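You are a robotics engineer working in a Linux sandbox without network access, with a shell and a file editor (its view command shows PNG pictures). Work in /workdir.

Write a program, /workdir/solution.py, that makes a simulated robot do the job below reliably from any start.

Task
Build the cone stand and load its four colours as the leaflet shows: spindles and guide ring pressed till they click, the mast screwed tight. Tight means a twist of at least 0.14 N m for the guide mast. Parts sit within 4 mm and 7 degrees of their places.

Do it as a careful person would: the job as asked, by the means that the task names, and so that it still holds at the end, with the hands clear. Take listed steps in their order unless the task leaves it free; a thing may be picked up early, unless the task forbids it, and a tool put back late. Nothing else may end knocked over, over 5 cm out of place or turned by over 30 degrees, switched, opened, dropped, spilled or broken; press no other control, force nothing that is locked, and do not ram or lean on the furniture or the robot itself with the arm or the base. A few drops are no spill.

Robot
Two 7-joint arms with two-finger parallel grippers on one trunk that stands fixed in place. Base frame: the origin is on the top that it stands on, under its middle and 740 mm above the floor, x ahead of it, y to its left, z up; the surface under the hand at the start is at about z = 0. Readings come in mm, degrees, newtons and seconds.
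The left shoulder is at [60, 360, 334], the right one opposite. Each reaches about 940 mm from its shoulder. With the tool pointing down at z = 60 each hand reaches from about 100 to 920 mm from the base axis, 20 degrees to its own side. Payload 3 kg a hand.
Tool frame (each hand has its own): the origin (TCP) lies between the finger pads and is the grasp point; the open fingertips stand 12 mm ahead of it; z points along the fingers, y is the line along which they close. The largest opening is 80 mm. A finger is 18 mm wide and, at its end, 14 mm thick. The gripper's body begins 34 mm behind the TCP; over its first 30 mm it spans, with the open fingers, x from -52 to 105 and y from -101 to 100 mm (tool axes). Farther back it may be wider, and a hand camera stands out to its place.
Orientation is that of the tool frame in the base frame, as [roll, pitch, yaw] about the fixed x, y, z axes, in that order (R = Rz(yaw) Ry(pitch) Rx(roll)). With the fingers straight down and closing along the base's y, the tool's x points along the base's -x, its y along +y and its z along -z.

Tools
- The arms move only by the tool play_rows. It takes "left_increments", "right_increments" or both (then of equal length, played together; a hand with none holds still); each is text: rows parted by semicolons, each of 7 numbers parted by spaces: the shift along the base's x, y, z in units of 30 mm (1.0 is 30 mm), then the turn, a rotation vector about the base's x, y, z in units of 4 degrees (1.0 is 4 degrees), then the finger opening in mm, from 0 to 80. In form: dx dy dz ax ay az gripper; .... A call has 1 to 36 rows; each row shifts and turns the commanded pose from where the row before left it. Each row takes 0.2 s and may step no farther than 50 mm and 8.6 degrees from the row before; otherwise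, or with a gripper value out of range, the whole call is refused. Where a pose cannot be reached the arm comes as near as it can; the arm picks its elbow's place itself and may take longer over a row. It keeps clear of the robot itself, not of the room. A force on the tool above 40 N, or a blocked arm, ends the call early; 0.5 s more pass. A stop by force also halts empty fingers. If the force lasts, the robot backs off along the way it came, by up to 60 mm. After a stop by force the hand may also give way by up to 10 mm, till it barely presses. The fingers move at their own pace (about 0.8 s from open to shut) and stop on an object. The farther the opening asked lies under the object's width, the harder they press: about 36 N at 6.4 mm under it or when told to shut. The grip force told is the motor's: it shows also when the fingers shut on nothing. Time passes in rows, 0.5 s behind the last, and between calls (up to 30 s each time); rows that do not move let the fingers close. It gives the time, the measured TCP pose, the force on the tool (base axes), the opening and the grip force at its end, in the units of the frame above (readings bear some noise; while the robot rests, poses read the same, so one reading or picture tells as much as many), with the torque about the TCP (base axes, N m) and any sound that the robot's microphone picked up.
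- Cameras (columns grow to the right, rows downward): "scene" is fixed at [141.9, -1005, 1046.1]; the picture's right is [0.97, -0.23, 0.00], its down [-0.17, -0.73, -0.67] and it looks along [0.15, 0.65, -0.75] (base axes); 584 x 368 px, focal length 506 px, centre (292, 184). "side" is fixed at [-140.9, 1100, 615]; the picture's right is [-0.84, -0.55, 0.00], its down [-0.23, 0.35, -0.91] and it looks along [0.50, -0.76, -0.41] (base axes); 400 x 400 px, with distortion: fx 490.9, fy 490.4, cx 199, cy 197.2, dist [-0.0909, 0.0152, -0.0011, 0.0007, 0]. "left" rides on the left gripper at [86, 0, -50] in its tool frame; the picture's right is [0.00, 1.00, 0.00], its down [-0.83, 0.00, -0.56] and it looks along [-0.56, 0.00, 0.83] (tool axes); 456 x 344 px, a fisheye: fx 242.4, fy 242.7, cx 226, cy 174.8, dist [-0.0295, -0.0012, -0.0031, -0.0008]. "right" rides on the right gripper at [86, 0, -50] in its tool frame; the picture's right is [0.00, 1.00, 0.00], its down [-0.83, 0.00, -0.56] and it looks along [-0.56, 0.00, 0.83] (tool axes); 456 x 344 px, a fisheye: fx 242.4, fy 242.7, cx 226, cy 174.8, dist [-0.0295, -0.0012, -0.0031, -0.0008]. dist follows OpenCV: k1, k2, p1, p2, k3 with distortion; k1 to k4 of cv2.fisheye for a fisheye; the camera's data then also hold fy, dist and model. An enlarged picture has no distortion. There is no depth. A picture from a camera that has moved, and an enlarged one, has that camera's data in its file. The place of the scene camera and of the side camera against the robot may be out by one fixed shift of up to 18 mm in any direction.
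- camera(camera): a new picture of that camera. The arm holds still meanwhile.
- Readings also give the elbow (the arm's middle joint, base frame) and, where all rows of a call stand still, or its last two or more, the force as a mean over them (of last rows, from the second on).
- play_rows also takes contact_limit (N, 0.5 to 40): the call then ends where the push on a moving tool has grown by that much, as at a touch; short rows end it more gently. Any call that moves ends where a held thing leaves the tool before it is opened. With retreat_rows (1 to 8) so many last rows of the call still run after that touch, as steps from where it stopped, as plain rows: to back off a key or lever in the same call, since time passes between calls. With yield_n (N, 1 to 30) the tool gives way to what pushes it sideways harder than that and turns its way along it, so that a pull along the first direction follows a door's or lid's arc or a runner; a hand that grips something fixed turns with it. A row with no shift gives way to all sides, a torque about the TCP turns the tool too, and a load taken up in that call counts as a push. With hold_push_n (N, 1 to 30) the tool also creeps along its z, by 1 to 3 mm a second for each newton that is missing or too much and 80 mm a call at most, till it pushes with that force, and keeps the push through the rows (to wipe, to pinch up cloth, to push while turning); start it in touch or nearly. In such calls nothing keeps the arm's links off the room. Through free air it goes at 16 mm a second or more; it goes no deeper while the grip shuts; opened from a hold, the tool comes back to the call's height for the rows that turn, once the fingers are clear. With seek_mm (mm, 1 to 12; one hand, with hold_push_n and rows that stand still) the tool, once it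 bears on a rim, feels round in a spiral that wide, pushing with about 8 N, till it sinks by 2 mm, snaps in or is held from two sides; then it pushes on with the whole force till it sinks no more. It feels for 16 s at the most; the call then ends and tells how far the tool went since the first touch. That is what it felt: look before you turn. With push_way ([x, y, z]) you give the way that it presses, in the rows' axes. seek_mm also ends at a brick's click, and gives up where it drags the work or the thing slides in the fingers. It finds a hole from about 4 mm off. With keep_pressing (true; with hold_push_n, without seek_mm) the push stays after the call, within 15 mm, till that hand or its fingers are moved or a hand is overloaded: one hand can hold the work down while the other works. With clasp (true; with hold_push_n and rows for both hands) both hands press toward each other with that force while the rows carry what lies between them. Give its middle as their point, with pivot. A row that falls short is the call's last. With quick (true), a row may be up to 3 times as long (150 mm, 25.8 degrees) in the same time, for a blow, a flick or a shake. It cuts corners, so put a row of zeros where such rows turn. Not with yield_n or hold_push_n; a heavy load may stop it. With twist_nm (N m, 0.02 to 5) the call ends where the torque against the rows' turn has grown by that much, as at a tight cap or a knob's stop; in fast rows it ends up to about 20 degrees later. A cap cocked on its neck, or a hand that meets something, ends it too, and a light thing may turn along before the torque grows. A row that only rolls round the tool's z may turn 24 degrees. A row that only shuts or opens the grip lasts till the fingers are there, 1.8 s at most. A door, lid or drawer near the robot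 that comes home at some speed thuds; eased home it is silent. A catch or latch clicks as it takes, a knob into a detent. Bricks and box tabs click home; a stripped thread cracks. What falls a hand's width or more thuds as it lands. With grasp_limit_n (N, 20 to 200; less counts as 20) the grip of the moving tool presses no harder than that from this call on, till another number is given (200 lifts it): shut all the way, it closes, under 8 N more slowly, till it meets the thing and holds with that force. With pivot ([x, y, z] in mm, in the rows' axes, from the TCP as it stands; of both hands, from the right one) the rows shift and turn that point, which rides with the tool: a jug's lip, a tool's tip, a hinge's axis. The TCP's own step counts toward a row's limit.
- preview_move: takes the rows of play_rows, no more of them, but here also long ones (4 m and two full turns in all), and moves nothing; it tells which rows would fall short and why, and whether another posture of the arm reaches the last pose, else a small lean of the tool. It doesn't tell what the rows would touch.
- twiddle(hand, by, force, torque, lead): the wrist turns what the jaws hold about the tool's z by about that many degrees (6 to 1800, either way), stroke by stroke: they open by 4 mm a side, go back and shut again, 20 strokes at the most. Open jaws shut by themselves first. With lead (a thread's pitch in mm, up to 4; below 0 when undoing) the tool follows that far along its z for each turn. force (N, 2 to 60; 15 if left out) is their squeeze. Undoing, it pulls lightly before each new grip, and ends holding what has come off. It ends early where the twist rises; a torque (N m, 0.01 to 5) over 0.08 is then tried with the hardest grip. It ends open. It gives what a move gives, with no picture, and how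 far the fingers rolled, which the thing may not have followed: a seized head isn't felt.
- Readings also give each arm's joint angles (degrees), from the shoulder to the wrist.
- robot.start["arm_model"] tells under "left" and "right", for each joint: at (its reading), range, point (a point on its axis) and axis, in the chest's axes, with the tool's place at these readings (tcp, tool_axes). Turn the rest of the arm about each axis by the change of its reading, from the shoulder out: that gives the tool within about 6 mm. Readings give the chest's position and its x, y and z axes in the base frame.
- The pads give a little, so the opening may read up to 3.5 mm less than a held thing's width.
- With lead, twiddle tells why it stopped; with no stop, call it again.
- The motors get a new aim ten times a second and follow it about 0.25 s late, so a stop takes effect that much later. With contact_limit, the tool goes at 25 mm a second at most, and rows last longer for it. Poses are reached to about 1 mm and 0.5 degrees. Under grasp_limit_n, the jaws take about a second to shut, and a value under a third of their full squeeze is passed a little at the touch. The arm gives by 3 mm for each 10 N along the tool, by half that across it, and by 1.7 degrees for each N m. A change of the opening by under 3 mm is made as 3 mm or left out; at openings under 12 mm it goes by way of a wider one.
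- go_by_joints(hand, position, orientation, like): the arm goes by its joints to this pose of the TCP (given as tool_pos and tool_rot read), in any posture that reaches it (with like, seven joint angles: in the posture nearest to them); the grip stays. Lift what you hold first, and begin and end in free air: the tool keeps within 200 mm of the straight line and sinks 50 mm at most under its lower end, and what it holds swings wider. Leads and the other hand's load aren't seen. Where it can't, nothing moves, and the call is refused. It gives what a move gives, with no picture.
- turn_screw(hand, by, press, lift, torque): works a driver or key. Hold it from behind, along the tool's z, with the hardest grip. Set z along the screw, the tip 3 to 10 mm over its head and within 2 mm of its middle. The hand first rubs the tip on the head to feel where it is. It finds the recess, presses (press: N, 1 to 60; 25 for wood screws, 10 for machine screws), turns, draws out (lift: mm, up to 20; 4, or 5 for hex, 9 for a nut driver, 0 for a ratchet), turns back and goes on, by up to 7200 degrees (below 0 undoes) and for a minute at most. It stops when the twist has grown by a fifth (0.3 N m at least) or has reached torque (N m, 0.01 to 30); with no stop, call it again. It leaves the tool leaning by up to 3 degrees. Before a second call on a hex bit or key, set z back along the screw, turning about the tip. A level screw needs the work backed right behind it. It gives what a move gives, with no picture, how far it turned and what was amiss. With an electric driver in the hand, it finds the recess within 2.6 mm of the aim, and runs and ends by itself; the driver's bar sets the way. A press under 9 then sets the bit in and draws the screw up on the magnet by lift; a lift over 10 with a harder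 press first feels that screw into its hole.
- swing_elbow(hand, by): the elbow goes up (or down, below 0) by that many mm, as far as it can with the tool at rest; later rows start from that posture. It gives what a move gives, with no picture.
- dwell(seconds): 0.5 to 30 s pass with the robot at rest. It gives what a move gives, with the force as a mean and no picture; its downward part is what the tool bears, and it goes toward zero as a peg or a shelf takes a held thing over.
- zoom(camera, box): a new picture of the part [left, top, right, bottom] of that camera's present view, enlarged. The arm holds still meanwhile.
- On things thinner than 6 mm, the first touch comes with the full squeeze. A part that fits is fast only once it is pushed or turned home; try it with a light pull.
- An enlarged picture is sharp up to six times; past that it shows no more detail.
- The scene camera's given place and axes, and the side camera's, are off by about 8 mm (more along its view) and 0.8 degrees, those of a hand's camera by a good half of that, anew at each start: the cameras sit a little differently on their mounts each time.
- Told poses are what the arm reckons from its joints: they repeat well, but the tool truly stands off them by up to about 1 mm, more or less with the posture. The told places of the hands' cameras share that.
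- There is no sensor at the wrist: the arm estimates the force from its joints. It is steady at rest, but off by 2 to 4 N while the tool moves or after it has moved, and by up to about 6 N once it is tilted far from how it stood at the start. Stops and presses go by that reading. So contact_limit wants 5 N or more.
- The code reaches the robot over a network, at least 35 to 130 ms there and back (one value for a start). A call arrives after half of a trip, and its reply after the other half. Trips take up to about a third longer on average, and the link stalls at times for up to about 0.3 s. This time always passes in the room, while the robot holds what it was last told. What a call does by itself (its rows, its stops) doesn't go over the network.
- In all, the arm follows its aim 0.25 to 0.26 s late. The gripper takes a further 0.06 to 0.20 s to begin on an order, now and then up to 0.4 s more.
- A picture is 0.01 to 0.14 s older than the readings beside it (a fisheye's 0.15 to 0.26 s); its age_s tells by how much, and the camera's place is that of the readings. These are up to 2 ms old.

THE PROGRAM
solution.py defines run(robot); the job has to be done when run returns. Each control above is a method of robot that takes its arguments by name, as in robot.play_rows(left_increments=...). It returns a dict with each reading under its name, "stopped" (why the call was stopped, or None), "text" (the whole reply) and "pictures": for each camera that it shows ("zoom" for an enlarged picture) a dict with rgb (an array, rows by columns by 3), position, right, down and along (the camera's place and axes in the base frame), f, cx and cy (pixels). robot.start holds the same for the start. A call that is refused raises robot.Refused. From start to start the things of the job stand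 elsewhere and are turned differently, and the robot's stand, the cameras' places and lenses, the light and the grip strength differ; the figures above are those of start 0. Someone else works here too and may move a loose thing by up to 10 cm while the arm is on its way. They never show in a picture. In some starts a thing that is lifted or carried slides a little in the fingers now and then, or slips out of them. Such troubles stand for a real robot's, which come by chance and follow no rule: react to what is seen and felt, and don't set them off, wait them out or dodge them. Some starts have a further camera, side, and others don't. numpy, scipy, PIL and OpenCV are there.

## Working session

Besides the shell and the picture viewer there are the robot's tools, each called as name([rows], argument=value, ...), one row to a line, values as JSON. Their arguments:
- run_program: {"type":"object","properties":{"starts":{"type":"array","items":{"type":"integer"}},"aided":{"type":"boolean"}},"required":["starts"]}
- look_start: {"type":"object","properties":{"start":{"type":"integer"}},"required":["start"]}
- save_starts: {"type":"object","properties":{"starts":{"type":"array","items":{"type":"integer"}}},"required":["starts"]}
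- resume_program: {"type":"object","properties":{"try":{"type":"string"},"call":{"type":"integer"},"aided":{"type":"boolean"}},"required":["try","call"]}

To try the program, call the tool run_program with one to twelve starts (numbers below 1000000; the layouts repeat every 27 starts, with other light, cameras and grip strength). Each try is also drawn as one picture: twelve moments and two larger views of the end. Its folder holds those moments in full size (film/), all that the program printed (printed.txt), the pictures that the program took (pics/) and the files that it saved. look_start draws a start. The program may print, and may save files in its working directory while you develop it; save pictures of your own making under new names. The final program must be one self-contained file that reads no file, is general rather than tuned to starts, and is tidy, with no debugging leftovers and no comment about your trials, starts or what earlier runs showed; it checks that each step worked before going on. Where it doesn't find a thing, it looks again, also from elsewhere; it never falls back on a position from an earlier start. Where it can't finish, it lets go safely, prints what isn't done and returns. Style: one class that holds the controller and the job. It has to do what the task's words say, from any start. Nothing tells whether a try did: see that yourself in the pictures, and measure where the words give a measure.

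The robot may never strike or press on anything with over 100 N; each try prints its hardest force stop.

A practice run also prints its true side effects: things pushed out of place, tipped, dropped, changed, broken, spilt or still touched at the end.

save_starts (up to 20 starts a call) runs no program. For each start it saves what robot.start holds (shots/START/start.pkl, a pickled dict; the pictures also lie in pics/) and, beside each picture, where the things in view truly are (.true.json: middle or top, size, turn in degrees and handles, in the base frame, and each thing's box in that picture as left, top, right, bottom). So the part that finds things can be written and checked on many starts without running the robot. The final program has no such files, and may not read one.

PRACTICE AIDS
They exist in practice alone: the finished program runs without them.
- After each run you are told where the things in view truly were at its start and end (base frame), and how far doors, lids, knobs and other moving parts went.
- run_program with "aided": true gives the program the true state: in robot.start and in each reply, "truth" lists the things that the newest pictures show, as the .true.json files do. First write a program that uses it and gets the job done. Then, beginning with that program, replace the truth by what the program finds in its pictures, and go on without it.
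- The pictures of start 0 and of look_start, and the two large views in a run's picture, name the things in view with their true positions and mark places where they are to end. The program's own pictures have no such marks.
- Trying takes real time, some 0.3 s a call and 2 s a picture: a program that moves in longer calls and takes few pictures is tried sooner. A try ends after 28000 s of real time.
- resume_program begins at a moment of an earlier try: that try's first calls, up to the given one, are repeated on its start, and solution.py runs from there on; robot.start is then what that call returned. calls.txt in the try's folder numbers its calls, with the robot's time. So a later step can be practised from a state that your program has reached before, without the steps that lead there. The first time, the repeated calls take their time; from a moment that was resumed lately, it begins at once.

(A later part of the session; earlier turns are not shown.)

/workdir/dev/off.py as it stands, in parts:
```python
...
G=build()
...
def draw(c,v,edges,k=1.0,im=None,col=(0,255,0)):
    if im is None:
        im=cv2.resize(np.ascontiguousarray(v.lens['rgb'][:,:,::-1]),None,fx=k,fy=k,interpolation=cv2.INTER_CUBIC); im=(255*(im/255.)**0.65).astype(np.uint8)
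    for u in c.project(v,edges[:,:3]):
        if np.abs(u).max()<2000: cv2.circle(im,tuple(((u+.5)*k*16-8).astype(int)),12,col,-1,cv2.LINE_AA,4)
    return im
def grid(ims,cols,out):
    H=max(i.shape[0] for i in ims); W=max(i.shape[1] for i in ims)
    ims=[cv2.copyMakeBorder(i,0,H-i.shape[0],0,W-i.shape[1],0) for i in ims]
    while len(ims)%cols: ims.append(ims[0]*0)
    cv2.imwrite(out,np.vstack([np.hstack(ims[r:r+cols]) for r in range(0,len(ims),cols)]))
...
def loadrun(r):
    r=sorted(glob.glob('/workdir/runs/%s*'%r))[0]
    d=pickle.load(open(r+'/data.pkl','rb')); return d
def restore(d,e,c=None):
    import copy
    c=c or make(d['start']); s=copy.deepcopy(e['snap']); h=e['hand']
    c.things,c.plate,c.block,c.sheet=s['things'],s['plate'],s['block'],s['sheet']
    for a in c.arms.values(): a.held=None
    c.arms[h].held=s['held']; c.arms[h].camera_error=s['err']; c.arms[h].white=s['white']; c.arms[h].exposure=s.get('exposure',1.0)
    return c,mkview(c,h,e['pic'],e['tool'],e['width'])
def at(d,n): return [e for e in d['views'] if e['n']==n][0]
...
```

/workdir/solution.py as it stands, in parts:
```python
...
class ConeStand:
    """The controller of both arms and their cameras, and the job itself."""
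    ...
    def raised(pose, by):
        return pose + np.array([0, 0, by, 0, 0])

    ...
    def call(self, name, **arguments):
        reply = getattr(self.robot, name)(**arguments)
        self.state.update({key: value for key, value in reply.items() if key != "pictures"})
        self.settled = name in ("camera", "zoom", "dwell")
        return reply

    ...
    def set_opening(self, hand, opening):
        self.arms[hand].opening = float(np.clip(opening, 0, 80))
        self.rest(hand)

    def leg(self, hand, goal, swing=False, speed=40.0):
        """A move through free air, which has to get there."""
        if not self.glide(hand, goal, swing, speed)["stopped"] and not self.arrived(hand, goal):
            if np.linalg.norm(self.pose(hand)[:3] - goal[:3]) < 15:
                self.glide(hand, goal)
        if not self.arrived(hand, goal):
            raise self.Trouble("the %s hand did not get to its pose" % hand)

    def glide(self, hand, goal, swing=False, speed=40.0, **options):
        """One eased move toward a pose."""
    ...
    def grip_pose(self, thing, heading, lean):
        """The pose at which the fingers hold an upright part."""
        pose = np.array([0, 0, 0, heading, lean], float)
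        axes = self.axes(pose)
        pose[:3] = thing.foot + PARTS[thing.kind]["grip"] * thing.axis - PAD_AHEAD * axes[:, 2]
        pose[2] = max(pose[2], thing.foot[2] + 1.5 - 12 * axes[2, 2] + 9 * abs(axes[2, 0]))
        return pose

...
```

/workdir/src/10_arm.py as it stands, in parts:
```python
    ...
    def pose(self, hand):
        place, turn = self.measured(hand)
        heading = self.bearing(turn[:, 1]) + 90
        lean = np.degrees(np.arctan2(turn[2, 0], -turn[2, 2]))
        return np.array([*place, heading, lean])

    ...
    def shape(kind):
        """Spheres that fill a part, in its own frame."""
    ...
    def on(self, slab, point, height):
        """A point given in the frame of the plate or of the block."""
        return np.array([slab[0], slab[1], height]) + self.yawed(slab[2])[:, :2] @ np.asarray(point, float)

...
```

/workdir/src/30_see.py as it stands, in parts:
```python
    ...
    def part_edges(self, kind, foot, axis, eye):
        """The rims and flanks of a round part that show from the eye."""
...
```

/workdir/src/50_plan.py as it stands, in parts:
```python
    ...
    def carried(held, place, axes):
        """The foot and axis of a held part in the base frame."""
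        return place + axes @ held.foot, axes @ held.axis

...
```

```bash
cd /workdir && cat src/60_job.py dev/hooks.py dev/off.py dev/lg.sh dev/mk.sh
```

```text
    # ------------------------------------------------------------------ taking parts up

    def fit_spokes(self, view, foot, spoke, turn):
        """The way of one of the ring's spokes near a guess, from its eight eyes."""
        ways = [self.yawed(self.bearing(spoke) + angle)[:, 0] for angle in range(0, 360, 45)]
        edges = np.vstack([self.circle(foot + EYE_CIRCLE * way + EYE_TOP * UP, radius, 12)
                           for way in ways for radius in (2, 5)])
        _, turned, score = self.match(view, edges[self.in_sight(view, edges[:, :3])], foot, self.level_freedoms(1.5, turn))
        return turned @ ways[0], score

    def look_closely(self, hand, thing):
        """Measures a part that the hand hovers over."""
        part = PARTS[thing.kind]
        sunk = BLOCK_TOP if thing.slot is not None else -np.inf
        view = self.look(hand, thing.foot + part["middle"] * thing.axis, part["frame"])
        foot, axis, score = self.recognise(view, thing, thing.foot, thing.axis, self.level_freedoms(12), sunk_below=sunk)
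        if score < 0.9 * part["sure"]:
            raise self.Trouble("the %s is not where it was" % thing.name)
        thing.foot, thing.axis = foot, axis
        if thing.kind == "ring":
            thing.spoke, score = self.fit_spokes(view, foot, thing.spoke, 24)
            if score < 0.4:
                raise self.Trouble("the ring's spokes are not clear")

    def approach(self, thing, seat):
        """Brings a hand over a part, following it if it has been moved. Returns the hand and the grip's pose."""
        for _ in range(4):
            hand, heading, lean = self.choose_grip(thing, seat)
            self.park(self.other(hand), thing.foot)
            self.arms[hand].opening = PARTS[thing.kind]["opening"]
            expected = thing.foot
            self.travel(hand, self.hover_pose(thing, self.grip_pose(thing, heading, lean)))
            self.refresh(self.look(hand))
            if np.linalg.norm(thing.foot - expected) > 14:
                continue
            self.look_closely(hand, thing)
            grip = self.grip_pose(thing, heading, lean)
            poses = self.between(hand, self.hover_pose(thing, grip), grip, (0, 0.5, 0.8, 1), False)
            if self.sweep(hand, poses, self.joints(hand), self.surroundings(hand, [thing]), self.arms[hand].opening)[0] > 0:
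                return hand, grip
            thing.failed.append((hand, grip))
        raise self.Trouble("no hand got over the %s" % thing.name)

    def pick(self, thing, seat):
        """Takes a part up; returns the hand that holds it."""
        part = PARTS[thing.kind]
        hand, grip = self.approach(thing, seat)
        thing.failed.append((hand, grip))
        self.leg(hand, self.raised(grip, self.pose(hand)[2] - grip[2] - 10))
        self.glide(hand, grip, contact_limit=12)
        if not self.arrived(hand, grip):
            raise self.Trouble("the %s hand met something on its way down to the %s" % (hand, thing.name))
        self.set_opening(hand, part["squeeze"])
        held = self.holding(thing, *self.measured(hand))
        if not self.grips(hand, thing):
            self.set_opening(hand, part["opening"])
            raise self.Trouble("the fingers missed the %s" % thing.name)
        thing.failed.pop()
        self.arms[hand].held, thing.foot, thing.slot, thing.seat = held, None, None, None
        self.leg(hand, self.raised(self.pose(hand), 30), speed=12.0)
        return hand

    def grips(self, hand, thing):
        """Whether the fingers' opening and force are those of a hold on this part."""
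        width, force = self.state[hand + "_width"], self.state[hand + "_grasp_force"]
        if thing.kind == "pad":
            return force > 1.0
        return -4.5 < width - PARTS[thing.kind]["width"] < 4.5

    def lose(self, hand):
        """Notes that the part has left the hand."""
        arm = self.arms[hand]
        if arm.held is not None:
            thing, arm.held = arm.held.thing, None
            raise self.Trouble("the %s slipped out of the %s hand" % (thing.name, hand))

    def check_hold(self, hand):
        """Looks at how the part lies in the fingers now."""
        held = self.arms[hand].held
        if not self.grips(hand, held.thing):
            self.lose(hand)
        part = PARTS[held.thing.kind]
        foot, axis = self.carried(held, *self.measured(hand))
        view = self.look(hand, foot + part["middle"] * axis, part["frame"] + 8)
        place, axes = view.tool
        freedoms = [[*(12 * axis), 0, 0, 0], [*(3 * np.cross(axes[:, 1], axis)), 0, 0, 0], [0, 0, 0, *(10 * axes[:, 1])]]
        self.note_hold(hand, self.fit_part(view, held.thing, foot, axis, freedoms, pivot=foot + part["grip"] * axis))

    # ------------------------------------------------------------------ putting parts on

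    def present(self, hand, seat):
        """Brings the held part over its seat and measures both. Returns the heading."""
        held = self.arms[hand].held
        for _ in range(3):
            spheres, here = self.surroundings(hand), (self.pose(hand), self.joints(hand))
            ways = [way for way in self.placings(hand, held, seat, spheres)[:8]
                    if self.route(hand, *here, way[2], spheres, self.load(held))[0] is not None][:1]
            if not ways:
                break
            _, heading, over = ways[0]
            self.travel(hand, over)
            self.refresh(self.look(hand))
            self.check_hold(hand)
            now = self.seat_poses(held, seat, heading)[0]
            if np.linalg.norm((now - over)[:2]) < 8 and abs(now[4] - over[4]) < 5:
                return heading
        raise self.Trouble("the %s could not be brought over its seat" % held.thing.name)

    def sight_pin(self, hand, seat):
        """Measures a held pin's tip and its hole in one picture. Returns the hole's middle."""
        held, hole = self.arms[hand].held, self.on(self.plate, seat, PLATE_TOP)
        foot, axis = self.carried(held, *self.measured(hand))
        view = self.look(hand, (foot + hole) / 2 + 8 * UP, 26)
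        shift, _, score = self.match(view, self.circle(hole, HOLE_RADIUS, 32), hole, self.level_freedoms(4))
        tip, _, fit = self.fit_part(view, held.thing, foot, axis, self.level_freedoms(3), least_shown=0.15)
        if min(score, fit) < GOOD_FIT:
            raise self.Trouble("the %s's tip or its hole is not clear" % held.thing.name)
        held.foot = (tip - view.tool[0]) @ view.tool[1]
        self.note("pin", shift, score, tip - foot, fit)
        return hole + shift

    def held_foot(self, hand):
        return self.carried(self.arms[hand].held, *self.measured(hand))[0]

    def nudge(self, hand, shift, count=1, **options):
        return self.rows(hand, [(np.asarray(shift, float) / count, np.zeros(3))] * count, **options)

    def lower(self, hand, foot, heading):
        """Lowers the held part straight down till its foot is at a point or it touches."""
        goal = self.held_pose(self.arms[hand].held, foot, heading)
        self.leg(hand, self.raised(goal, self.pose(hand)[2] - goal[2] - 4))
        self.glide(hand, goal, contact_limit=10)

    def enter_hole(self, hand, seat, heading):
        """Sets a pin's tip into its hole, dabbing round the place where it is seen if need be."""
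        hole = self.sight_pin(hand, seat)
        self.lower(hand, hole + 3 * UP, heading)
        for offset in [np.zeros(3), *self.circle(np.zeros(3), 1.5, 6)[:, :3], *self.circle(np.zeros(3), 3.0, 10)[:, :3]]:
            for _ in range(2):
                miss = (hole + offset - self.held_foot(hand)) * [1, 1, 0]
                if np.linalg.norm(miss) > 0.6:
                    self.nudge(hand, miss)
            self.nudge(hand, (hole - self.held_foot(hand) - 4.5 * UP) * UP, 7, contact_limit=6)
            if self.held_foot(hand)[2] < hole[2] - 2.5:
                return
            self.nudge(hand, 3 * UP)
        raise self.Trouble("the %s did not find its hole" % self.arms[hand].held.thing.name)

    def press_home(self, hand, **options):
        """Pushes the held part down till it clicks."""
        for force in (22, 30):
            text = self.rest(hand, 8, hold_push_n=force, push_way=[0, 0, -1], **options)["text"]
            if any(sound in text.partition("heard")[2] for sound in ("snap", "click")):
                return
        raise self.Trouble("the %s did not click" % self.arms[hand].held.thing.name)

    def press_spindle(self, hand, seat, heading):
        self.enter_hole(hand, seat, heading)
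        self.press_home(hand)

    def press_ring(self, hand, seat, heading):
        self.lower(hand, self.on(self.plate, seat, PARTS["ring"]["entry"] - 4), heading)
        self.press_home(hand, seek_mm=4)

    def screw_mast(self, hand, seat, heading):
        self.enter_hole(hand, seat, heading)
        self.nudge(hand, -3 * UP, 3, contact_limit=6)
        for _ in range(4):
            reply = self.call("twiddle", hand=hand, by=1800, force=15, lead=MAST_PITCH, torque=MAST_TWIST)
            self.arms[hand].aim = self.measured(hand)
            if "rose to the torque" in reply["text"]:
                break
        if self.held_foot(hand)[2] > PARTS["mast"]["home"] + 2:
            raise self.Trouble("the mast did not screw home")

    def slip_on(self, hand, seat, heading):
        """Puts a pad or a cone over its spindle."""
        held = self.arms[hand].held
        last = self.seat_poses(held, seat, heading)[1]
        height = self.carried(held, last[:3], self.axes(last))[0][2]
        self.lower(hand, self.on(self.plate, seat, height - 1), heading)
        if self.held_foot(hand)[2] > height + 10:
            raise self.Trouble("the %s did not go down its spindle" % held.thing.name)

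    def let_go(self, hand, seat):
        """Opens the fingers round a part on its seat and lifts the hand off it."""
        arm = self.arms[hand]
        thing, arm.held = arm.held.thing, None
        part = PARTS[thing.kind]
        thing.seat, thing.foot, thing.axis = seat, self.on(self.plate, seat, part["home"]), UP
        self.set_opening(hand, part["opening"])
        pose = self.pose(hand)
        self.leg(hand, self.raised(pose, max(self.hover_pose(thing, pose)[2], 135) - pose[2]), speed=15.0)

    def check_seat(self, hand, thing):
        """Looks whether a part sits as it should."""
        part = PARTS[thing.kind]
        view = self.look(hand, thing.foot + part["middle"] * UP, part["frame"] + 8)
        fit = self.fit_part(view, thing, thing.foot, UP, self.level_freedoms(6, lift=8), sunk_below=PLATE_TOP)
        self.note_seat(hand, thing, fit)
        thing.done = True

    def holder(self, thing):
        return next((hand for hand in HANDS if self.arms[hand].held and self.arms[hand].held.thing is thing), None)

    def back_off(self):
        """Lifts the working hand, with whatever it holds, clear of the work."""
        for hand in HANDS:
            arm, pose = self.arms[hand], self.pose(hand)
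            if arm.facing is None:
                height = pose[2] + max(0, CARRY_FLOOR - (pose[2] if arm.held is None else self.held_foot(hand)[2]))
                self.glide(hand, self.raised(pose, height - pose[2] + 10), contact_limit=20)

    def search(self, thing):
        """Looks for a part that is not where it was: first from over the hand's place, then over the table."""
        hand = next(hand for hand in HANDS if self.arms[hand].facing is None)
        here = self.pose(hand)[:2]
        for point in (here, (380, 0), (360, 260), (360, -260)):
            for height in (260, 330):
                for lean in (25, 10, -10):
                    pose = np.array([*point, height, self.bearing(np.array([*point, 0]) - self.arms[hand].foot) + 180, lean])
                    if self.sweep(hand, [pose], None, self.surroundings(hand), 80)[0] > 20:
                        break
                else:
                    continue
                self.arms[hand].opening = 80.0
                self.travel(hand, pose)
                view = self.look(hand)
                if thing.kind not in PIN_IN_BLOCK and self.find_loose([view], [thing]):
                    return
                break
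        raise self.Trouble("the %s was not found" % thing.name)

    def put_on(self, thing, seat):
        """One step of the leaflet, tried again where it fails."""
        put = {"mast": self.screw_mast, "spindle": self.press_spindle, "ring": self.press_ring}.get(thing.kind, self.slip_on)
        for _ in range(3):
            try:
                if self.holder(thing) is None and thing.foot is None:
                    self.search(thing)
                hand = self.holder(thing) or self.pick(thing, seat)
                put(hand, seat, self.present(hand, seat))
                self.let_go(hand, seat)
                self.check_seat(hand, thing)
                return
            except self.Trouble as trouble:
                print("Again:", trouble)
                self.back_off()
                if "not found" in str(trouble):
                    return
        raise self.Trouble("gave up")

    def run(self):
        self.survey()
        for hand in HANDS[::-1]:
            self.calibrate(hand)
        parts = {kind: [thing for thing in self.things if thing.kind == kind] for kind in PARTS}
        cones = [next(cone for cone in parts["cone"] if cone.tint == colour) for colour in self.plan]
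        steps = [(parts["mast"][0], CENTRE), *zip(parts["spindle"], CORNERS), *zip(parts["pad"], CORNERS),
                 *zip(cones, CORNERS), (parts["ring"][0], CENTRE)]
        for thing, seat in steps:
            self.put_on(thing, seat)
        for hand in HANDS:
            if self.arms[hand].facing is None:
                self.withdraw(hand)


def run(robot):
    ConeStand(robot).run()


# ======== development hooks ========
import pickle as _pk, traceback as _tb, time as _time
np.set_printoptions(precision=1, suppress=True, linewidth=200)
_LOG = []; _VIEWS = []; _N = [0]
def _log(*a):
    _LOG.append('%3d ' % _N[0] + ' '.join(str(x) for x in a))
_call = ConeStand.call
def _call2(self, name, **k):
    _N[0] += 1
    r = _call(self, name, **k)
    t = r['text']
    extra = [l for l in t.split('\n') if any(w in l for w in ('heard', 'stopped', 'out of reach', 'went since', 'rolled', 'fall'))]
    h = k.get('hand') or ('left' if 'left_increments' in k else 'right')
    if extra or name == 'twiddle':
        _log('  !', name, h, 't=%.0f' % r['t'], np.array(r[h + '_tool_pos']), 'F', r[h + '_contact_force'], 'T', r[h + '_wrist_torque'], 'w', r[h + '_width'], r[h + '_grasp_force'], ' | '.join(extra)[:330])
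    return r
ConeStand.call = _call2
_look = ConeStand.look
def _look2(self, hand, point=None, radius=None):
    v = _look(self, hand, point, radius)
    import copy
    held = self.arms[hand].held
    _VIEWS.append(dict(n=_N[0], hand=hand, pic=v.lens, tool=v.tool, width=v.opening, truth=self.state.get('truth'), tag=_tb.extract_stack()[-2].name,
                       snap=copy.deepcopy(dict(things=self.things, plate=self.plate, block=self.block, sheet=self.sheet, held=held,
                                               err=self.arms[hand].camera_error, white=self.arms[hand].white, exposure=self.arms[hand].exposure))))
    return v
ConeStand.look = _look2
_TN = {'mast': 'guide mast', 'spindle': 'cone spindle', 'pad': 'felt pad', 'cone': 'embroidery cone', 'ring': 'guide ring'}
def _true(self, thing, foot, axis):
    T = [t for t in (self.state.get('truth') or []) if _TN[thing.kind] in t['name']]
    if not T: return ''
    mid = foot + axis * PARTS[thing.kind]['outline'][-1][1] / 2
    t = min(T, key=lambda t: np.linalg.norm(mid - t['centre']))
    return 'true-est %s tilt %s' % (t['centre'] - mid, t['tilt'])
def _wrap(name, after=None):
    f = getattr(ConeStand, name)
    def g(self, *a, **k):
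        try:
            r = f(self, *a, **k)
        except ConeStand.Trouble as e:
            if not getattr(e, 'seen', 0): e.seen = 1; _log('TROUBLE', name, e)
            raise
        if after: after(self, r, *a, **k)
        return r
    setattr(ConeStand, name, g)
_wrap('survey', lambda s, r: _log('survey', s.plate, s.block, s.sheet, s.plan, [t.name for t in s.things if t.foot is None]))
_wrap('calibrate', lambda s, r, h: _log('cal', h, s.arms[h].camera_error, s.plate))
_wrap('choose_grip', lambda s, r, t, *a, **k: _log('GRIP', t.name, t.foot, r[0], np.array(r[1:3], float)))
_wrap('look_closely', lambda s, r, h, t: _log('  close', t.foot, _true(s, t, t.foot, t.axis)))
_wrap('pick', lambda s, r, t, *a, **k: _log('  picked', s.state[r + '_width'], s.state[r + '_grasp_force']))
_wrap('enter_hole', lambda s, r, h, *a: _log('  entered', s.held_foot(h)))
_wrap('press_home', lambda s, r, h, *a, **k: _log('  pressed', s.held_foot(h)))
_wrap('slip_on', lambda s, r, h, *a, **k: _log('  slipped on', s.held_foot(h)))
def _gl(s, r, h, goal, *a, **k):
    d = s.pose(h) - goal; d[3] = s.wrap(d[3])
    if np.abs(d).max() > 2 and not r['stopped']: _log('  off pose', h, d, s.state[h + '_contact_force'], s.joints(h))
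_wrap('glide', _gl)
_wrap('lose'); _wrap('present'); _wrap('search', lambda s, r, t: _log('  found', t.foot, t.axis))
_wrap('set_plate', lambda s, r, p: _log('  plate', p) if s.plan else None)
def _nh(self, hand, fit):
    held = self.arms[hand].held; place, axes = self.measured(hand); foot, axis = self.carried(held, place, axes)
    _log('  hold fit', (fit[0] - foot) @ axes, 'tilt %.1f' % np.degrees(np.cross(axis, fit[1]) @ axes[:, 1]), '%.2f' % fit[2], _true(self, held.thing, foot, axis), 'w', self.state[hand + '_width'], self.state[hand + '_grasp_force'])
ConeStand.note_hold = _nh
ConeStand.note = lambda s, *a: _log('  ', *[np.round(x, 2).tolist() if not isinstance(x, str) else x for x in a])
ConeStand.note_seat = lambda s, h, t, fit: _log('  seat fit', fit[0] - t.foot, '%.2f' % fit[2], _true(s, t, t.foot, t.axis))
def run(robot):
    c = ConeStand(robot); t0 = _time.process_time(); t1 = _time.time()
    try:
        c.run()
    except Exception:
        _log(_tb.format_exc()); print(_tb.format_exc()[-120:])
    _log('cpu', _time.process_time() - t0, 'real', _time.time() - t1, 't', c.state['t'])
    open('log.txt', 'w').write('\n'.join(_LOG) + '\n')
    _pk.dump(dict(views=_VIEWS, start={k: v for k, v in robot.start.items()}), open('data.pkl', 'wb'))
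import sys,pickle,glob,numpy as np,cv2,time
from types import SimpleNamespace
from scipy.spatial.transform import Rotation
def build():
    src=''.join(open(f).read() for f in sorted(glob.glob('/workdir/src/*.py')))
    G={'__name__':'sol'}; exec(compile(src,'sol','exec'),G); return G
G=build()
def make(start):
    class Refused(Exception): pass
    return G['ConeStand'](SimpleNamespace(start=start,Refused=Refused))
def mkview(c,hand,pic,tool,width=80):
    c.state[hand+'_tool_pos']=tool[0]; c.state[hand+'_tool_rot']=Rotation.from_matrix(tool[1]).as_euler('xyz',degrees=True); c.state[hand+'_width']=width
    return c.view(hand,pic)
def draw(c,v,edges,k=1.0,im=None,col=(0,255,0)):
    if im is None:
        im=cv2.resize(np.ascontiguousarray(v.lens['rgb'][:,:,::-1]),None,fx=k,fy=k,interpolation=cv2.INTER_CUBIC); im=(255*(im/255.)**0.65).astype(np.uint8)
    for u in c.project(v,edges[:,:3]):
        if np.abs(u).max()<2000: cv2.circle(im,tuple(((u+.5)*k*16-8).astype(int)),12,col,-1,cv2.LINE_AA,4)
    return im
def grid(ims,cols,out):
    H=max(i.shape[0] for i in ims); W=max(i.shape[1] for i in ims)
    ims=[cv2.copyMakeBorder(i,0,H-i.shape[0],0,W-i.shape[1],0) for i in ims]
    while len(ims)%cols: ims.append(ims[0]*0)
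    cv2.imwrite(out,np.vstack([np.hstack(ims[r:r+cols]) for r in range(0,len(ims),cols)]))
UP=np.array([0,0,1.])
def loadrun(r):
    r=sorted(glob.glob('/workdir/runs/%s*'%r))[0]
    d=pickle.load(open(r+'/data.pkl','rb')); return d
def restore(d,e,c=None):
    import copy
    c=c or make(d['start']); s=copy.deepcopy(e['snap']); h=e['hand']
    c.things,c.plate,c.block,c.sheet=s['things'],s['plate'],s['block'],s['sheet']
    for a in c.arms.values(): a.held=None
    c.arms[h].held=s['held']; c.arms[h].camera_error=s['err']; c.arms[h].white=s['white']; c.arms[h].exposure=s.get('exposure',1.0)
    return c,mkview(c,h,e['pic'],e['tool'],e['width'])
def at(d,n): return [e for e in d['views'] if e['n']==n][0]
np.set_printoptions(precision=2,suppress=True,linewidth=160)
# usage: lg.sh run from to
awk -v a=${2:-0} -v b=${3:-9999} '$1+0>=a && $1+0<=b && $1 ~ /^[0-9]+$/' /workdir/runs/$1*/log.txt | grep -v "  plate \[" | sed -e 's/; the commanded pose.*//' -e 's/play_rows //' -e 's/stopped in row [0-9]* ([a-z]* hand)://' -e 's/the force on the tool changed by as much as was asked/TOUCH/' -e 's/  */ /g' | cut -c1-${W:-210}
cd /workdir; cat src/*.py dev/hooks.py > solution.py; python -m py_compile solution.py && echo built
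```

```bash
cd /workdir && ls runs | tail -8; ls runs/019_start4; W=230 sh dev/lg.sh 019_start4 150 999 | head -120
```

```text
015_start6
016_start1
017_start1
018_start1
019_start1
019_start2
019_start3
019_start4
calls.txt
data.pkl
film
film.png
log.txt
pics
printed.txt
solution.py
156 close [267.9 203. 10. ] true-est [-0.9 -1. 0. ] tilt 0
160 picked 13.3 42.2
167 hold fit [-0.7 -0. 0.6] tilt 0.4 0.89 true-est [-0.4 0.1 -0.3] tilt 0 w 13.1 41.9
168 pin [-1.03, -0.54, 0.0] 0.77 [-0.07, 0.39, 0.0] 0.9
171 entered [337.7 70.5 10.9]
172 ! right t=414 [337. 71. 64.6] F [-4.0, -6.9, 22.0] T [0.05, -0.07, 0.19] w 13.3 41.8 heard: snap
172 pressed [337.8 71.2 5. ]
174 off pose right [ 0.2 -0.6 -8.9 0. 0. ] [0.2, -1.1, 0.2] [ 34.8 15.2 23.1 135.1 -34. 32.6 -74.1]
177 seat fit [-3.3 0.5 -4.2] 0.88 true-est [-1.1 -1.1 0. ] tilt 0
177 GRIP spindle [218.3 209.3 10. ] right [261.3 -12. ]
186 close [217.8 211. 10. ] true-est [-0.8 -1. 0. ] tilt 0
190 picked 13.1 41.9
197 hold fit [ 2.6 0. -1. ] tilt 6.7 0.66 true-est [-1. -0.9 -0. ] tilt 0 w 13.1 42.0
198 pin [-0.35, 0.1, 0.0] 0.85 [-0.65, 0.88, 0.0] 0.66
202 entered [304.4 -23. 10.4]
203 ! right t=457 [305.1 -23.4 64.2] F [0.2, -1.8, 20.5] T [-0.08, -0.26, 0.29] w 13.1 42.1 heard: snap
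203 pressed [304.9 -22.3 5.1]
205 off pose right [-0.6 -0.3 -7.3 0. -0. ] [-1.5, 0.0, 0.2] [ 51. 0.6 0. 158.7 -28.1 11.1 53.1]
208 seat fit [ 4. 1.5 -3.5] 0.68 true-est [-0.6 -1. 0. ] tilt 0
208 GRIP felt pad [377.6 412.5 0. ] left [195. 22.]
219 close [379.8 415.6 0. ] true-est [ 0.2 -0.6 0.5] tilt 0
222 ! left t=505 [381. 416. 16.6] F [-0.1, -0.7, 2.5] T [0.06, -0.03, 0.04] w 48.6 4.0 the held thing left the tool
223 picked 48.6 4.0
229 hold fit [-6.1 -0. 4.4] tilt -3.3 0.54 true-est [ 0.6 -0.6 0.4] tilt 0 w 48.6 4.5
231 slipped on [430.8 37.3 42.1]
235 seat fit [-0.1 0.7 -1.9] 0.90 true-est [0.5 0.1 0.5] tilt 0
235 GRIP felt pad [296.5 378.4 0. ] right [150. 12.]
249 close [298.9 380. 0. ] true-est [-0.9 0. 0.5] tilt 0
252 ! right t=570 [299.5 379.6 15.3] F [-0.9, -0.7, 0.4] T [0.0, -0.13, 0.35] w 47.6 4.0 the held thing left the tool
253 picked 50.0 0.0
259 TROUBLE lose the felt pad slipped out of the right hand
264 found [299.4 375.8 0. ] [0. 0. 1.]
264 GRIP felt pad [299.4 375.8 0. ] right [285. -12.]
270 close [298.7 380.1 0. ] true-est [-0.7 -0.1 0.5] tilt 0
273 ! right t=607 [298.8 379.5 15.2] F [-1.7, -1.0, 1.5] T [0.01, -0.28, 0.03] w 49.0 4.9 the held thing left the tool
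274 picked 48.8 3.7
281 hold fit [-3.2 0. 2.5] tilt 1.7 0.57 true-est [-0.8 0.1 -0.1] tilt 1 w 48.8 4.1
283 ! right t=625 [400. -60.1 80.5] F [-6.4, -3.6, -0.1] T [0.13, -0.16, 0.27] w 48.5 2.3 TOUCH
283 TROUBLE slip_on the felt pad did not go down its spindle
284 off pose right [ 3.1 -0.1 0.8 -0.3 -0. ] [-1.6, -1.5, -1.0] [ 28.7 1.1 11. 147.4 22.8 29.8 -94.7]
288 hold fit [-4.7 -0. 0.4] tilt -12.2 0.45 true-est [-1. 1.9 0.9] tilt 16 w 48.8 4.1
290 ! right t=637 [402.6 -60.4 80.7] F [-4.2, -1.7, -0.4] T [0.13, -0.23, 0.08] w 51.2 1.3 TOUCH
290 TROUBLE slip_on the felt pad did not go down its spindle
291 Traceback (most recent call last):
291 cpu 48.665538844000004 real 658.059980392456 t 640.4
```

View /workdir/start0/pics/000_scene.png

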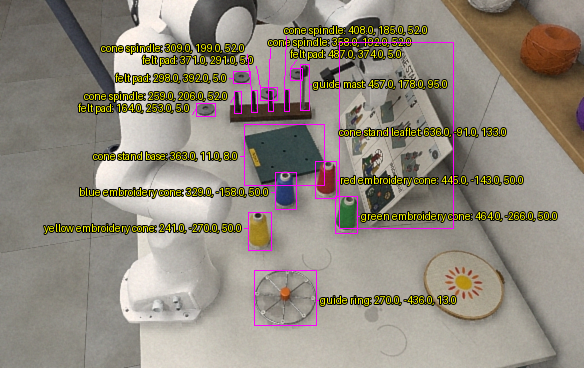

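```bash
cd /workdir && cat > dev/t8.py <<'E'
import sys; sys.path.insert(0,'/workdir/dev')
from off import *
d=loadrun('019_start4')
ims=[]
for n in (229,281,288,235,280,287):
    es=[e for e in d['views'] if e['n']==n]
    if not es: print('no',n); continue
    e=es[0]; c,v=restore(d,e); h=e['hand']; held=c.arms[h].held
    print(n,e['tag'],v.lens['rgb'].shape,e['width'])
    if held is not None:
        foot,axis=c.carried(held,*v.tool)
        ed=c.part_edges('pad',foot,axis,v.eye)
    else: ed=np.zeros((0,6))
    k=440/v.lens['rgb'].shape[1]
    ims.append(draw(c,v,ed,k))
grid(ims,3,'/tmp/a.png')
E
python dev/t8.py
```

```text
229 check_hold (456, 456, 3) 48.6
281 check_hold (456, 456, 3) 48.8
288 check_hold (456, 456, 3) 48.8
235 check_seat (456, 456, 3) 73.6
280 present (344, 456, 3) 48.8
287 present (344, 456, 3) 48.8
```

View /tmp/a.png

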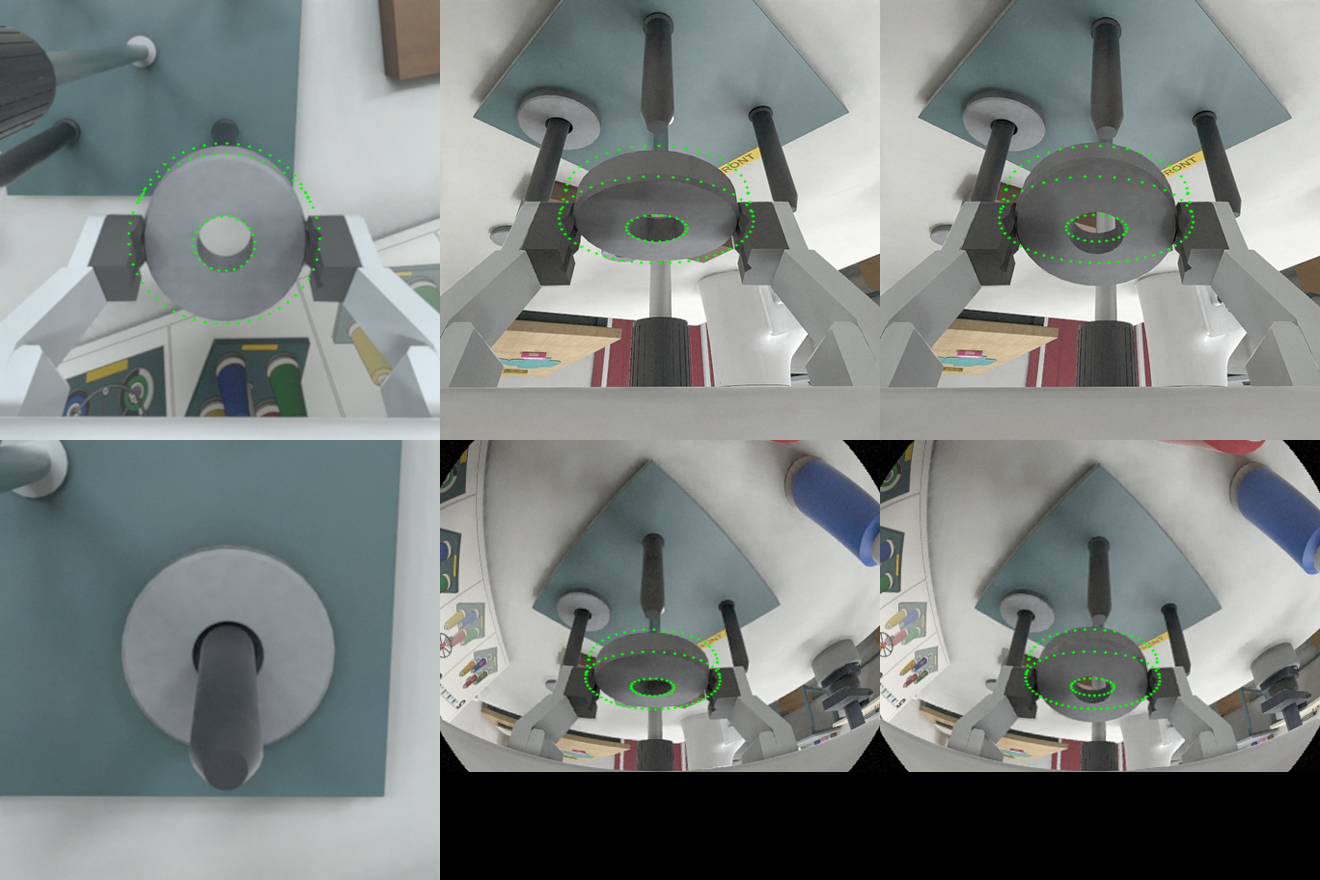

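```bash
cd /workdir && cat > dev/t8.py <<'E'
import sys; sys.path.insert(0,'/workdir/dev')
from off import *
d=loadrun('019_start4')
for n in (281,288):
    e=at(d,n); c,v=restore(d,e); h=e['hand']
    print(n,'tool',v.tool[0],c.pose(h),'plate',c.plate, 'seat',c.on(c.plate,G['CORNERS'][1],0))
    for t in e['truth']:
        if any(k in t['name'] for k in ('pad','spindle','base','mast')): print('  ',{k:t[k] for k in t if k in('name','centre','tilt','yaw','size')})
E
python dev/t8.py; grep -h -A1 "left the tool" runs/01[6-9]*/log.txt | grep -v "^--" | sed -e 's/F \[.*\] w/w/' | cut -c1-110 | head -60; sed -n 270,292p runs/019_start4/calls.txt | cut -c1-220
```

```text
281 tool [399.1 -58.7 136.8] [399.1  -58.7  136.8  -65.26 -12.  ] plate [372.49   4.49 -19.31] seat [403.14 -59.23   0.  ]
   {'name': 'cone stand base', 'centre': [368.0, 6.0, 8.0], 'size': [190.0, 190.0, 15.0], 'yaw': -110.0, 'tilt': 0}
   {'name': 'felt pad', 'centre': [300.0, 289.0, 5.0], 'size': [56.0, 56.0, 9.0], 'yaw': -95.0, 'tilt': 0}
   {'name': 'felt pad', 'centre': [398.0, -58.0, 126.0], 'size': [56.0, 56.0, 9.0], 'yaw': -67.0, 'tilt': 1}
   {'name': 'felt pad', 'centre': [441.0, 299.0, 5.0], 'size': [56.0, 56.0, 9.0], 'yaw': -68.0, 'tilt': 0}
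   {'name': 'felt pad', 'centre': [432.0, 37.0, 20.0], 'size': [56.0, 56.0, 9.0], 'yaw': -119.0, 'tilt': 0}
   {'name': 'cone spindle', 'centre': [304.0, -24.0, 47.0], 'size': [17.0, 17.0, 84.0], 'yaw': -155.0, 'tilt': 0}
   {'name': 'cone spindle', 'centre': [338.0, 70.0, 47.0], 'size': [17.0, 17.0, 84.0], 'yaw': 25.0, 'tilt': 0}
   {'name': 'cone spindle', 'centre': [398.0, -57.0, 47.0], 'size': [17.0, 17.0, 84.0], 'yaw': -110.0, 'tilt': 0}
   {'name': 'cone spindle', 'centre': [432.0, 37.0, 47.0], 'size': [17.0, 17.0, 84.0], 'yaw': -65.0, 'tilt': 0}
   {'name': 'guide mast', 'centre': [368.0, 6.0, 90.0], 'size': [24.0, 24.0, 172.0], 'yaw': -93.0, 'tilt': 0}
288 tool [403.3 -59.5 135.8] [403.3  -59.5  135.8  -64.42 -12.1 ] plate [372.57   4.34 -19.31] seat [403.22 -59.38   0.  ]
   {'name': 'cone stand base', 'centre': [368.0, 6.0, 8.0], 'size': [190.0, 190.0, 15.0], 'yaw': -110.0, 'tilt': 0}
   {'name': 'felt pad', 'centre': [300.0, 289.0, 5.0], 'size': [56.0, 56.0, 9.0], 'yaw': -95.0, 'tilt': 0}
   {'name': 'felt pad', 'centre': [402.0, -57.0, 126.0], 'size': [56.0, 56.0, 9.0], 'yaw': -62.0, 'tilt': 16}
   {'name': 'felt pad', 'centre': [441.0, 299.0, 5.0], 'size': [56.0, 56.0, 9.0], 'yaw': -68.0, 'tilt': 0}
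   {'name': 'felt pad', 'centre': [432.0, 37.0, 20.0], 'size': [56.0, 56.0, 9.0], 'yaw': -119.0, 'tilt': 0}
   {'name': 'cone spindle', 'centre': [304.0, -24.0, 47.0], 'size': [17.0, 17.0, 84.0], 'yaw': -155.0, 'tilt': 0}
   {'name': 'cone spindle', 'centre': [338.0, 70.0, 47.0], 'size': [17.0, 17.0, 84.0], 'yaw': 25.0, 'tilt': 0}
   {'name': 'cone spindle', 'centre': [398.0, -57.0, 47.0], 'size': [17.0, 17.0, 84.0], 'yaw': -110.0, 'tilt': 0}
   {'name': 'cone spindle', 'centre': [432.0, 37.0, 47.0], 'size': [17.0, 17.0, 84.0], 'yaw': -65.0, 'tilt': 0}
   {'name': 'guide mast', 'centre': [368.0, 6.0, 90.0], 'size': [24.0, 24.0, 172.0], 'yaw': -93.0, 'tilt': 0}
 96   ! play_rows right t=290 [326.5  19.8 197.4] w 0.0 22.0 stopped in row 1 (right hand): the held thing lef
 96 TROUBLE lose the guide mast slipped out of the right hand
220   ! play_rows right t=475 [211.8 315.4  16.6] w 49.7 3.9 stopped in row 1 (right hand): the held thing lef
221   picked 49.7 2.9
297   ! play_rows right t=634 [308.9 319.9  13.2] w 49.0 3.4 stopped in row 1 (right hand): the held thing lef
298   picked 49.0 3.1
220   ! play_rows right t=464 [248.3 296.8  15.1] w 48.4 4.8 stopped in row 1 (right hand): the held thing lef
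221   picked 51.1 0.1
241   ! play_rows right t=496 [247.7 297.2  15.8] w 49.9 0.2 stopped in row 1 (right hand): the held thing lef
242 TROUBLE pick the fingers missed the felt pad
254   ! play_rows right t=520 [246.9 297.6  15. ] w 43.7 12.1 stopped in row 1 (right hand): the held thing le
255   picked 50.5 2.7
284   ! play_rows left t=584 [515.1 255.5  15.4] w 49.0 3.7 stopped in row 1 (left hand): the held thing left 
285   picked 49.0 3.5
306   ! play_rows left t=620 [319.7 415.9  16.3] w 43.4 11.5 stopped in row 1 (left hand): the held thing left
307   picked 50.5 2.0
328   ! play_rows left t=662 [421.9 424.2  13.5] w 45.0 1.9 stopped in row 1 (left hand): the held thing left 
329   picked 50.5 0.0
349   ! play_rows left t=701 [420.7 424.1  13.5] w 47.7 5.1 stopped in row 1 (left hand): the held thing left 
350   picked 48.0 4.2
370   ! play_rows left t=740 [420.6 424.4  13.9] w 47.7 4.3 stopped in row 1 (left hand): the held thing left 
371   picked 50.2 0.0
222   ! play_rows left t=505 [381.  416.   16.6] w 48.6 4.0 stopped in row 1 (left hand): the held thing left 
223   picked 48.6 4.0
252   ! play_rows right t=570 [299.5 379.6  15.3] w 47.6 4.0 stopped in row 1 (right hand): the held thing lef
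253   picked 50.0 0.0
273   ! play_rows right t=607 [298.8 379.5  15.2] w 49.0 4.9 stopped in row 1 (right hand): the held thing lef
274   picked 48.8 3.7
270 600.3 s zoom
271 601.4 s play_rows
272 605.8 s play_rows
273 607.1 s play_rows
274 608.7 s play_rows
275 610.8 s play_rows
276 612.8 s play_rows
277 617.0 s play_rows
278 618.7 s play_rows
279 620.0 s dwell
280 620.0 s camera
281 620.9 s zoom
282 622.1 s play_rows
283 625.2 s play_rows
284 629.0 s play_rows
285 630.1 s play_rows
286 631.4 s dwell
287 631.5 s camera
288 632.3 s zoom
289 633.5 s play_rows
290 636.6 s play_rows
291 640.4 s play_rows
```

```bash
cd /workdir && cat > dev/exp_pad.py <<'E'


def run(robot):
    c = ConeStand(robot)
    np.set_printoptions(precision=1, suppress=True)
    T = [t for t in robot.start['truth'] if 'felt pad' in t['name']]
    t = max(T, key=lambda t: t['centre'][0])
    pad = [x for x in c.things if x.kind == 'pad'][0]
    pad.foot = np.array([*t['centre'][:2], 0.0])
    h = 'left'
    out = []
    def rd(r): return '%.1f/%.1f%s' % (r[h + '_width'], r[h + '_grasp_force'], '!' if r['stopped'] else '')
    def seq(ops):
        return c.call('play_rows', left_increments=';'.join('0 0 0 0 0 0 %g' % o for o in ops))
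    for lean, ops in [(0, [52]), (0, [60, 56, 52]), (12, [60, 56, 52]), (22, [58, 52]), (0, [58, 54, 50]), (12, [58, 54, 50]), (22, [59, 55, 51]), (12, [59, 55, 51]), (0, [50]), (12, [57, 54, 51]), (0, [57, 53])]:
        g = c.grip_pose(pad, 180, lean)
        c.arms[h].opening = 74
        c.leg(h, c.raised(g, 60)); c.leg(h, g, speed=12)
        s = '%d %s: ' % (lean, ops)
        s += rd(seq(ops)); c.arms[h].opening = ops[-1]
        s += ' ' + rd(c.call('dwell', seconds=0.5)); s += ' ' + rd(c.call('dwell', seconds=1))
        s += ' up ' + rd(c.glide(h, c.raised(g, 30), speed=12)); s += ' ' + rd(c.glide(h, c.raised(g, 100), speed=30))
        s += ' ' + rd(c.glide(h, c.raised(g, 1), speed=20))
        c.set_opening(h, 74)
        c.leg(h, c.raised(g, 100))
        r = c.call('camera', camera=h)
        t = min([t for t in r['truth'] if 'felt pad' in t['name']], key=lambda t: np.linalg.norm(t['centre'] - pad.foot))
        s += ' %s' % (np.array(t['centre']) - pad.foot)
        pad.foot = np.array([*t['centre'][:2], 0.0])
        print(s)
E
cat src/*.py dev/exp_pad.py > solution.py
```

```text
(no output)
```

run_program(starts=[0,4], aided=true)

```text
start 0: the program ran to its end; ended at 167 s after 121 calls; force stops 0; side effects: none; picture: runs/020_start0/film.png
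truly, at the start (base frame, mm): cone stand base middle [363.0, 11.0, 8.0], turned -85.0 degrees; felt pad middle [164.0, 253.0, 5.0], turned -68.0 degrees; red embroidery cone middle [445.0, -143.0, 50.0], turned -72.0 degrees; felt pad middle [298.0, 392.0, 5.0], turned -55.0 degrees; yellow embroidery cone middle [241.0, -270.0, 50.0], turned -78.0 degrees; felt pad middle [371.0, 291.0, 5.0], turned -83.0 degrees; green embroidery cone middle [464.0, -266.0, 50.0], turned -76.0 degrees; felt pad middle [487.0, 374.0, 5.0], turned -116.0 degrees; blue embroidery cone middle [329.0, -158.0, 50.0], turned -102.0 degrees; cone spindle middle [259.0, 206.0, 52.0], turned -98.0 degrees; cone spindle middle [309.0, 199.0, 52.0], turned -98.0 degrees; cone spindle middle [358.0, 192.0, 52.0], turned -98.0 degrees; cone spindle middle [408.0, 185.0, 52.0], turned -98.0 degrees; guide mast middle [457.0, 178.0, 95.0], turned -98.0 degrees; guide ring middle [270.0, -436.0, 13.0], turned -107.0 degrees; cone stand leaflet middle [636.0, -91.0, 133.0], turned -96.0 degrees
truly, at the end (base frame, mm): cone stand base middle [363.0, 11.0, 8.0], turned -85.0 degrees; felt pad middle [164.0, 253.0, 5.0], turned -68.0 degrees; red embroidery cone middle [445.0, -143.0, 50.0], turned -72.0 degrees; felt pad middle [298.0, 392.0, 5.0], turned -55.0 degrees; yellow embroidery cone middle [241.0, -270.0, 50.0], turned -78.0 degrees; felt pad middle [371.0, 291.0, 5.0], turned -83.0 degrees; green embroidery cone middle [464.0, -266.0, 50.0], turned -76.0 degrees; felt pad middle [488.0, 366.0, 5.0], turned -105.0 degrees; blue embroidery cone middle [329.0, -158.0, 50.0], turned -102.0 degrees; cone spindle middle [259.0, 206.0, 52.0], turned -98.0 degrees; cone spindle middle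 [309.0, 199.0, 52.0], turned -98.0 degrees; cone spindle middle [358.0, 192.0, 52.0], turned -98.0 degrees; cone spindle middle [408.0, 185.0, 52.0], turned -98.0 degrees; guide mast middle [457.0, 178.0, 95.0], turned -98.0 degrees; guide ring middle [270.0, -436.0, 13.0], turned -107.0 degrees; cone stand leaflet middle [636.0, -91.0, 133.0], turned -96.0 degrees
0 [52]: 52.5/2.5 52.4/1.5 52.4/1.5 up 52.4/1.8 52.4/1.7 52.4/1.3 [ 0. -1.  5.]
0 [60, 56, 52]: 51.2/2.1! 51.2/2.4 51.2/2.5 up 51.2/3.0 51.2/2.7 51.2/2.7 [ 0. -1.  5.]
12 [60, 56, 52]: 51.2/3.1! 51.2/2.1 51.2/2.4 up 51.2/2.4 51.2/2.6 51.2/2.5 [0. 0. 5.]
22 [58, 52]: 51.4/2.6! 51.2/1.9 51.2/2.2 up 51.2/2.6 51.2/1.6 51.2/2.3 [0. 0. 5.]
0 [58, 54, 50]: 43.6/11.5! 50.2/2.2 50.4/0.9 up 50.4/1.9 50.4/1.6 50.4/1.2 [3. 0. 5.]
12 [58, 54, 50]: 49.8/3.5 49.5/2.3 49.5/2.4 up 49.5/2.1! 49.5/2.3 49.5/2.4 [ 0. -1.  5.]
22 [59, 55, 51]: 51.0/1.9 51.0/1.4 51.0/1.9 up 51.0/1.9! 51.0/1.5 51.0/2.1 [ 0. -1.  5.]
12 [59, 55, 51]: 52.0/3.4 51.7/2.9 51.7/3.3 up 51.7/2.5 51.7/2.3 51.7/2.8 [-1. -1.  5.]
0 [50]: 50.6/2.8 50.2/2.6 50.3/3.2 up 50.1/2.0! 50.1/1.6 50.1/1.6 [ 0. -1.  5.]
12 [57, 54, 51]: 51.0/3.9! 50.4/1.6 50.4/2.0 up 50.3/1.4 50.3/2.6 50.3/1.7 [-1. -1.  5.]
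0 [57, 53]: 52.0/3.5 52.0/4.4 51.7/2.3 up 51.7/2.9 51.7/3.8 51.7/3.0 [ 0. -1.  5.]

start 4: the program ran to its end; ended at 173 s after 121 calls; force stops 0; side effects: none; picture: runs/020_start4/film.png
truly, at the start (base frame, mm): cone stand base middle [368.0, 7.0, 8.0], turned -110.0 degrees; felt pad middle [300.0, 289.0, 5.0], turned -95.0 degrees; red embroidery cone middle [405.0, -175.0, 50.0], turned -87.0 degrees; felt pad middle [298.0, 380.0, 5.0], turned -78.0 degrees; yellow embroidery cone middle [319.0, -259.0, 50.0], turned -93.0 degrees; felt pad middle [441.0, 299.0, 5.0], turned -68.0 degrees; green embroidery cone middle [440.0, -268.0, 50.0], turned -54.0 degrees; felt pad middle [380.0, 415.0, 5.0], turned -83.0 degrees; blue embroidery cone middle [304.0, -167.0, 50.0], turned -85.0 degrees; cone spindle middle [217.0, 210.0, 52.0], turned -99.0 degrees; cone spindle middle [267.0, 202.0, 52.0], turned -99.0 degrees; cone spindle middle [316.0, 195.0, 52.0], turned -99.0 degrees; cone spindle middle [366.0, 187.0, 52.0], turned -99.0 degrees; guide mast middle [415.0, 180.0, 95.0], turned -99.0 degrees; guide ring middle [278.0, -417.0, 13.0], turned -113.0 degrees; cone stand leaflet middle [647.0, 53.0, 133.0], turned -87.0 degrees
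truly, at the end (base frame, mm): cone stand base middle [368.0, 7.0, 8.0], turned -110.0 degrees; felt pad middle [300.0, 289.0, 5.0], turned -95.0 degrees; red embroidery cone middle [405.0, -175.0, 50.0], turned -87.0 degrees; felt pad middle [298.0, 380.0, 5.0], turned -78.0 degrees; yellow embroidery cone middle [319.0, -259.0, 50.0], turned -93.0 degrees; felt pad middle [442.0, 302.0, 5.0], turned -75.0 degrees; green embroidery cone middle [440.0, -268.0, 50.0], turned -54.0 degrees; felt pad middle [380.0, 415.0, 5.0], turned -83.0 degrees; blue embroidery cone middle [304.0, -167.0, 50.0], turned -85.0 degrees; cone spindle middle [217.0, 210.0, 52.0], turned -99.0 degrees; cone spindle middle [267.0, 202.0, 52.0], turned -99.0 degrees; cone spindle middle [316.0, 195.0, 52.0], turned -99.0 degrees; cone spindle middle [366.0, 187.0, 52.0], turned -99.0 degrees; guide mast middle [415.0, 180.0, 95.0], turned -99.0 degrees; guide ring middle [278.0, -417.0, 13.0], turned -113.0 degrees; spindle block middle [316.0, 195.0, 10.0], turned -99.0 degrees
0 [52]: 51.5/2.0! 51.5/2.0 51.5/2.0 up 51.5/2.0 51.5/1.7 51.5/1.4 [0. 0. 5.]
0 [60, 56, 52]: 52.0/2.0 52.0/1.4 52.0/1.4 up 52.0/1.8! 52.0/2.0 52.0/1.1 [0. 0. 5.]
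12 [60, 56, 52]: 51.5/1.6! 51.5/1.1 51.5/1.6 up 51.5/1.6 51.5/2.0 51.5/2.2 [0. 0. 5.]
22 [58, 52]: 51.9/1.4! 51.9/1.9 51.9/1.5 up 51.9/1.5 51.9/1.8 51.9/1.7 [-1.  0.  5.]
0 [58, 54, 50]: 47.8/4.7! 48.6/34.1 49.5/2.3 up 49.5/2.6 49.5/2.8 49.5/2.1 [1. 1. 5.]
12 [58, 54, 50]: 47.9/3.8! 48.5/6.6 50.0/0.9 up 50.7/4.5 50.3/2.8 50.5/3.5 [-1.  1.  5.]
22 [59, 55, 51]: 50.5/1.6! 50.5/1.6 50.5/2.0 up 50.5/2.0 50.5/1.6 50.5/1.8 [1. 2. 5.]
12 [59, 55, 51]: 51.2/2.3 51.0/2.1 51.2/3.2 up 51.2/2.8 51.2/2.9! 51.0/2.5 [1. 0. 5.]
0 [50]: 43.0/11.6! 50.3/1.8 50.3/1.8 up 50.3/1.9 50.5/2.9 50.5/2.1 [ 0. -1.  5.]
12 [57, 54, 51]: 49.6/2.3! 49.6/2.6 49.6/3.0 up 49.6/3.0 49.6/3.3 49.6/2.1 [0. 0. 5.]
0 [57, 53]: 53.6/3.2 53.4/2.8 53.6/3.4 up 53.6/3.0 53.6/3.6 53.6/3.9 [0. 0. 5.]
```

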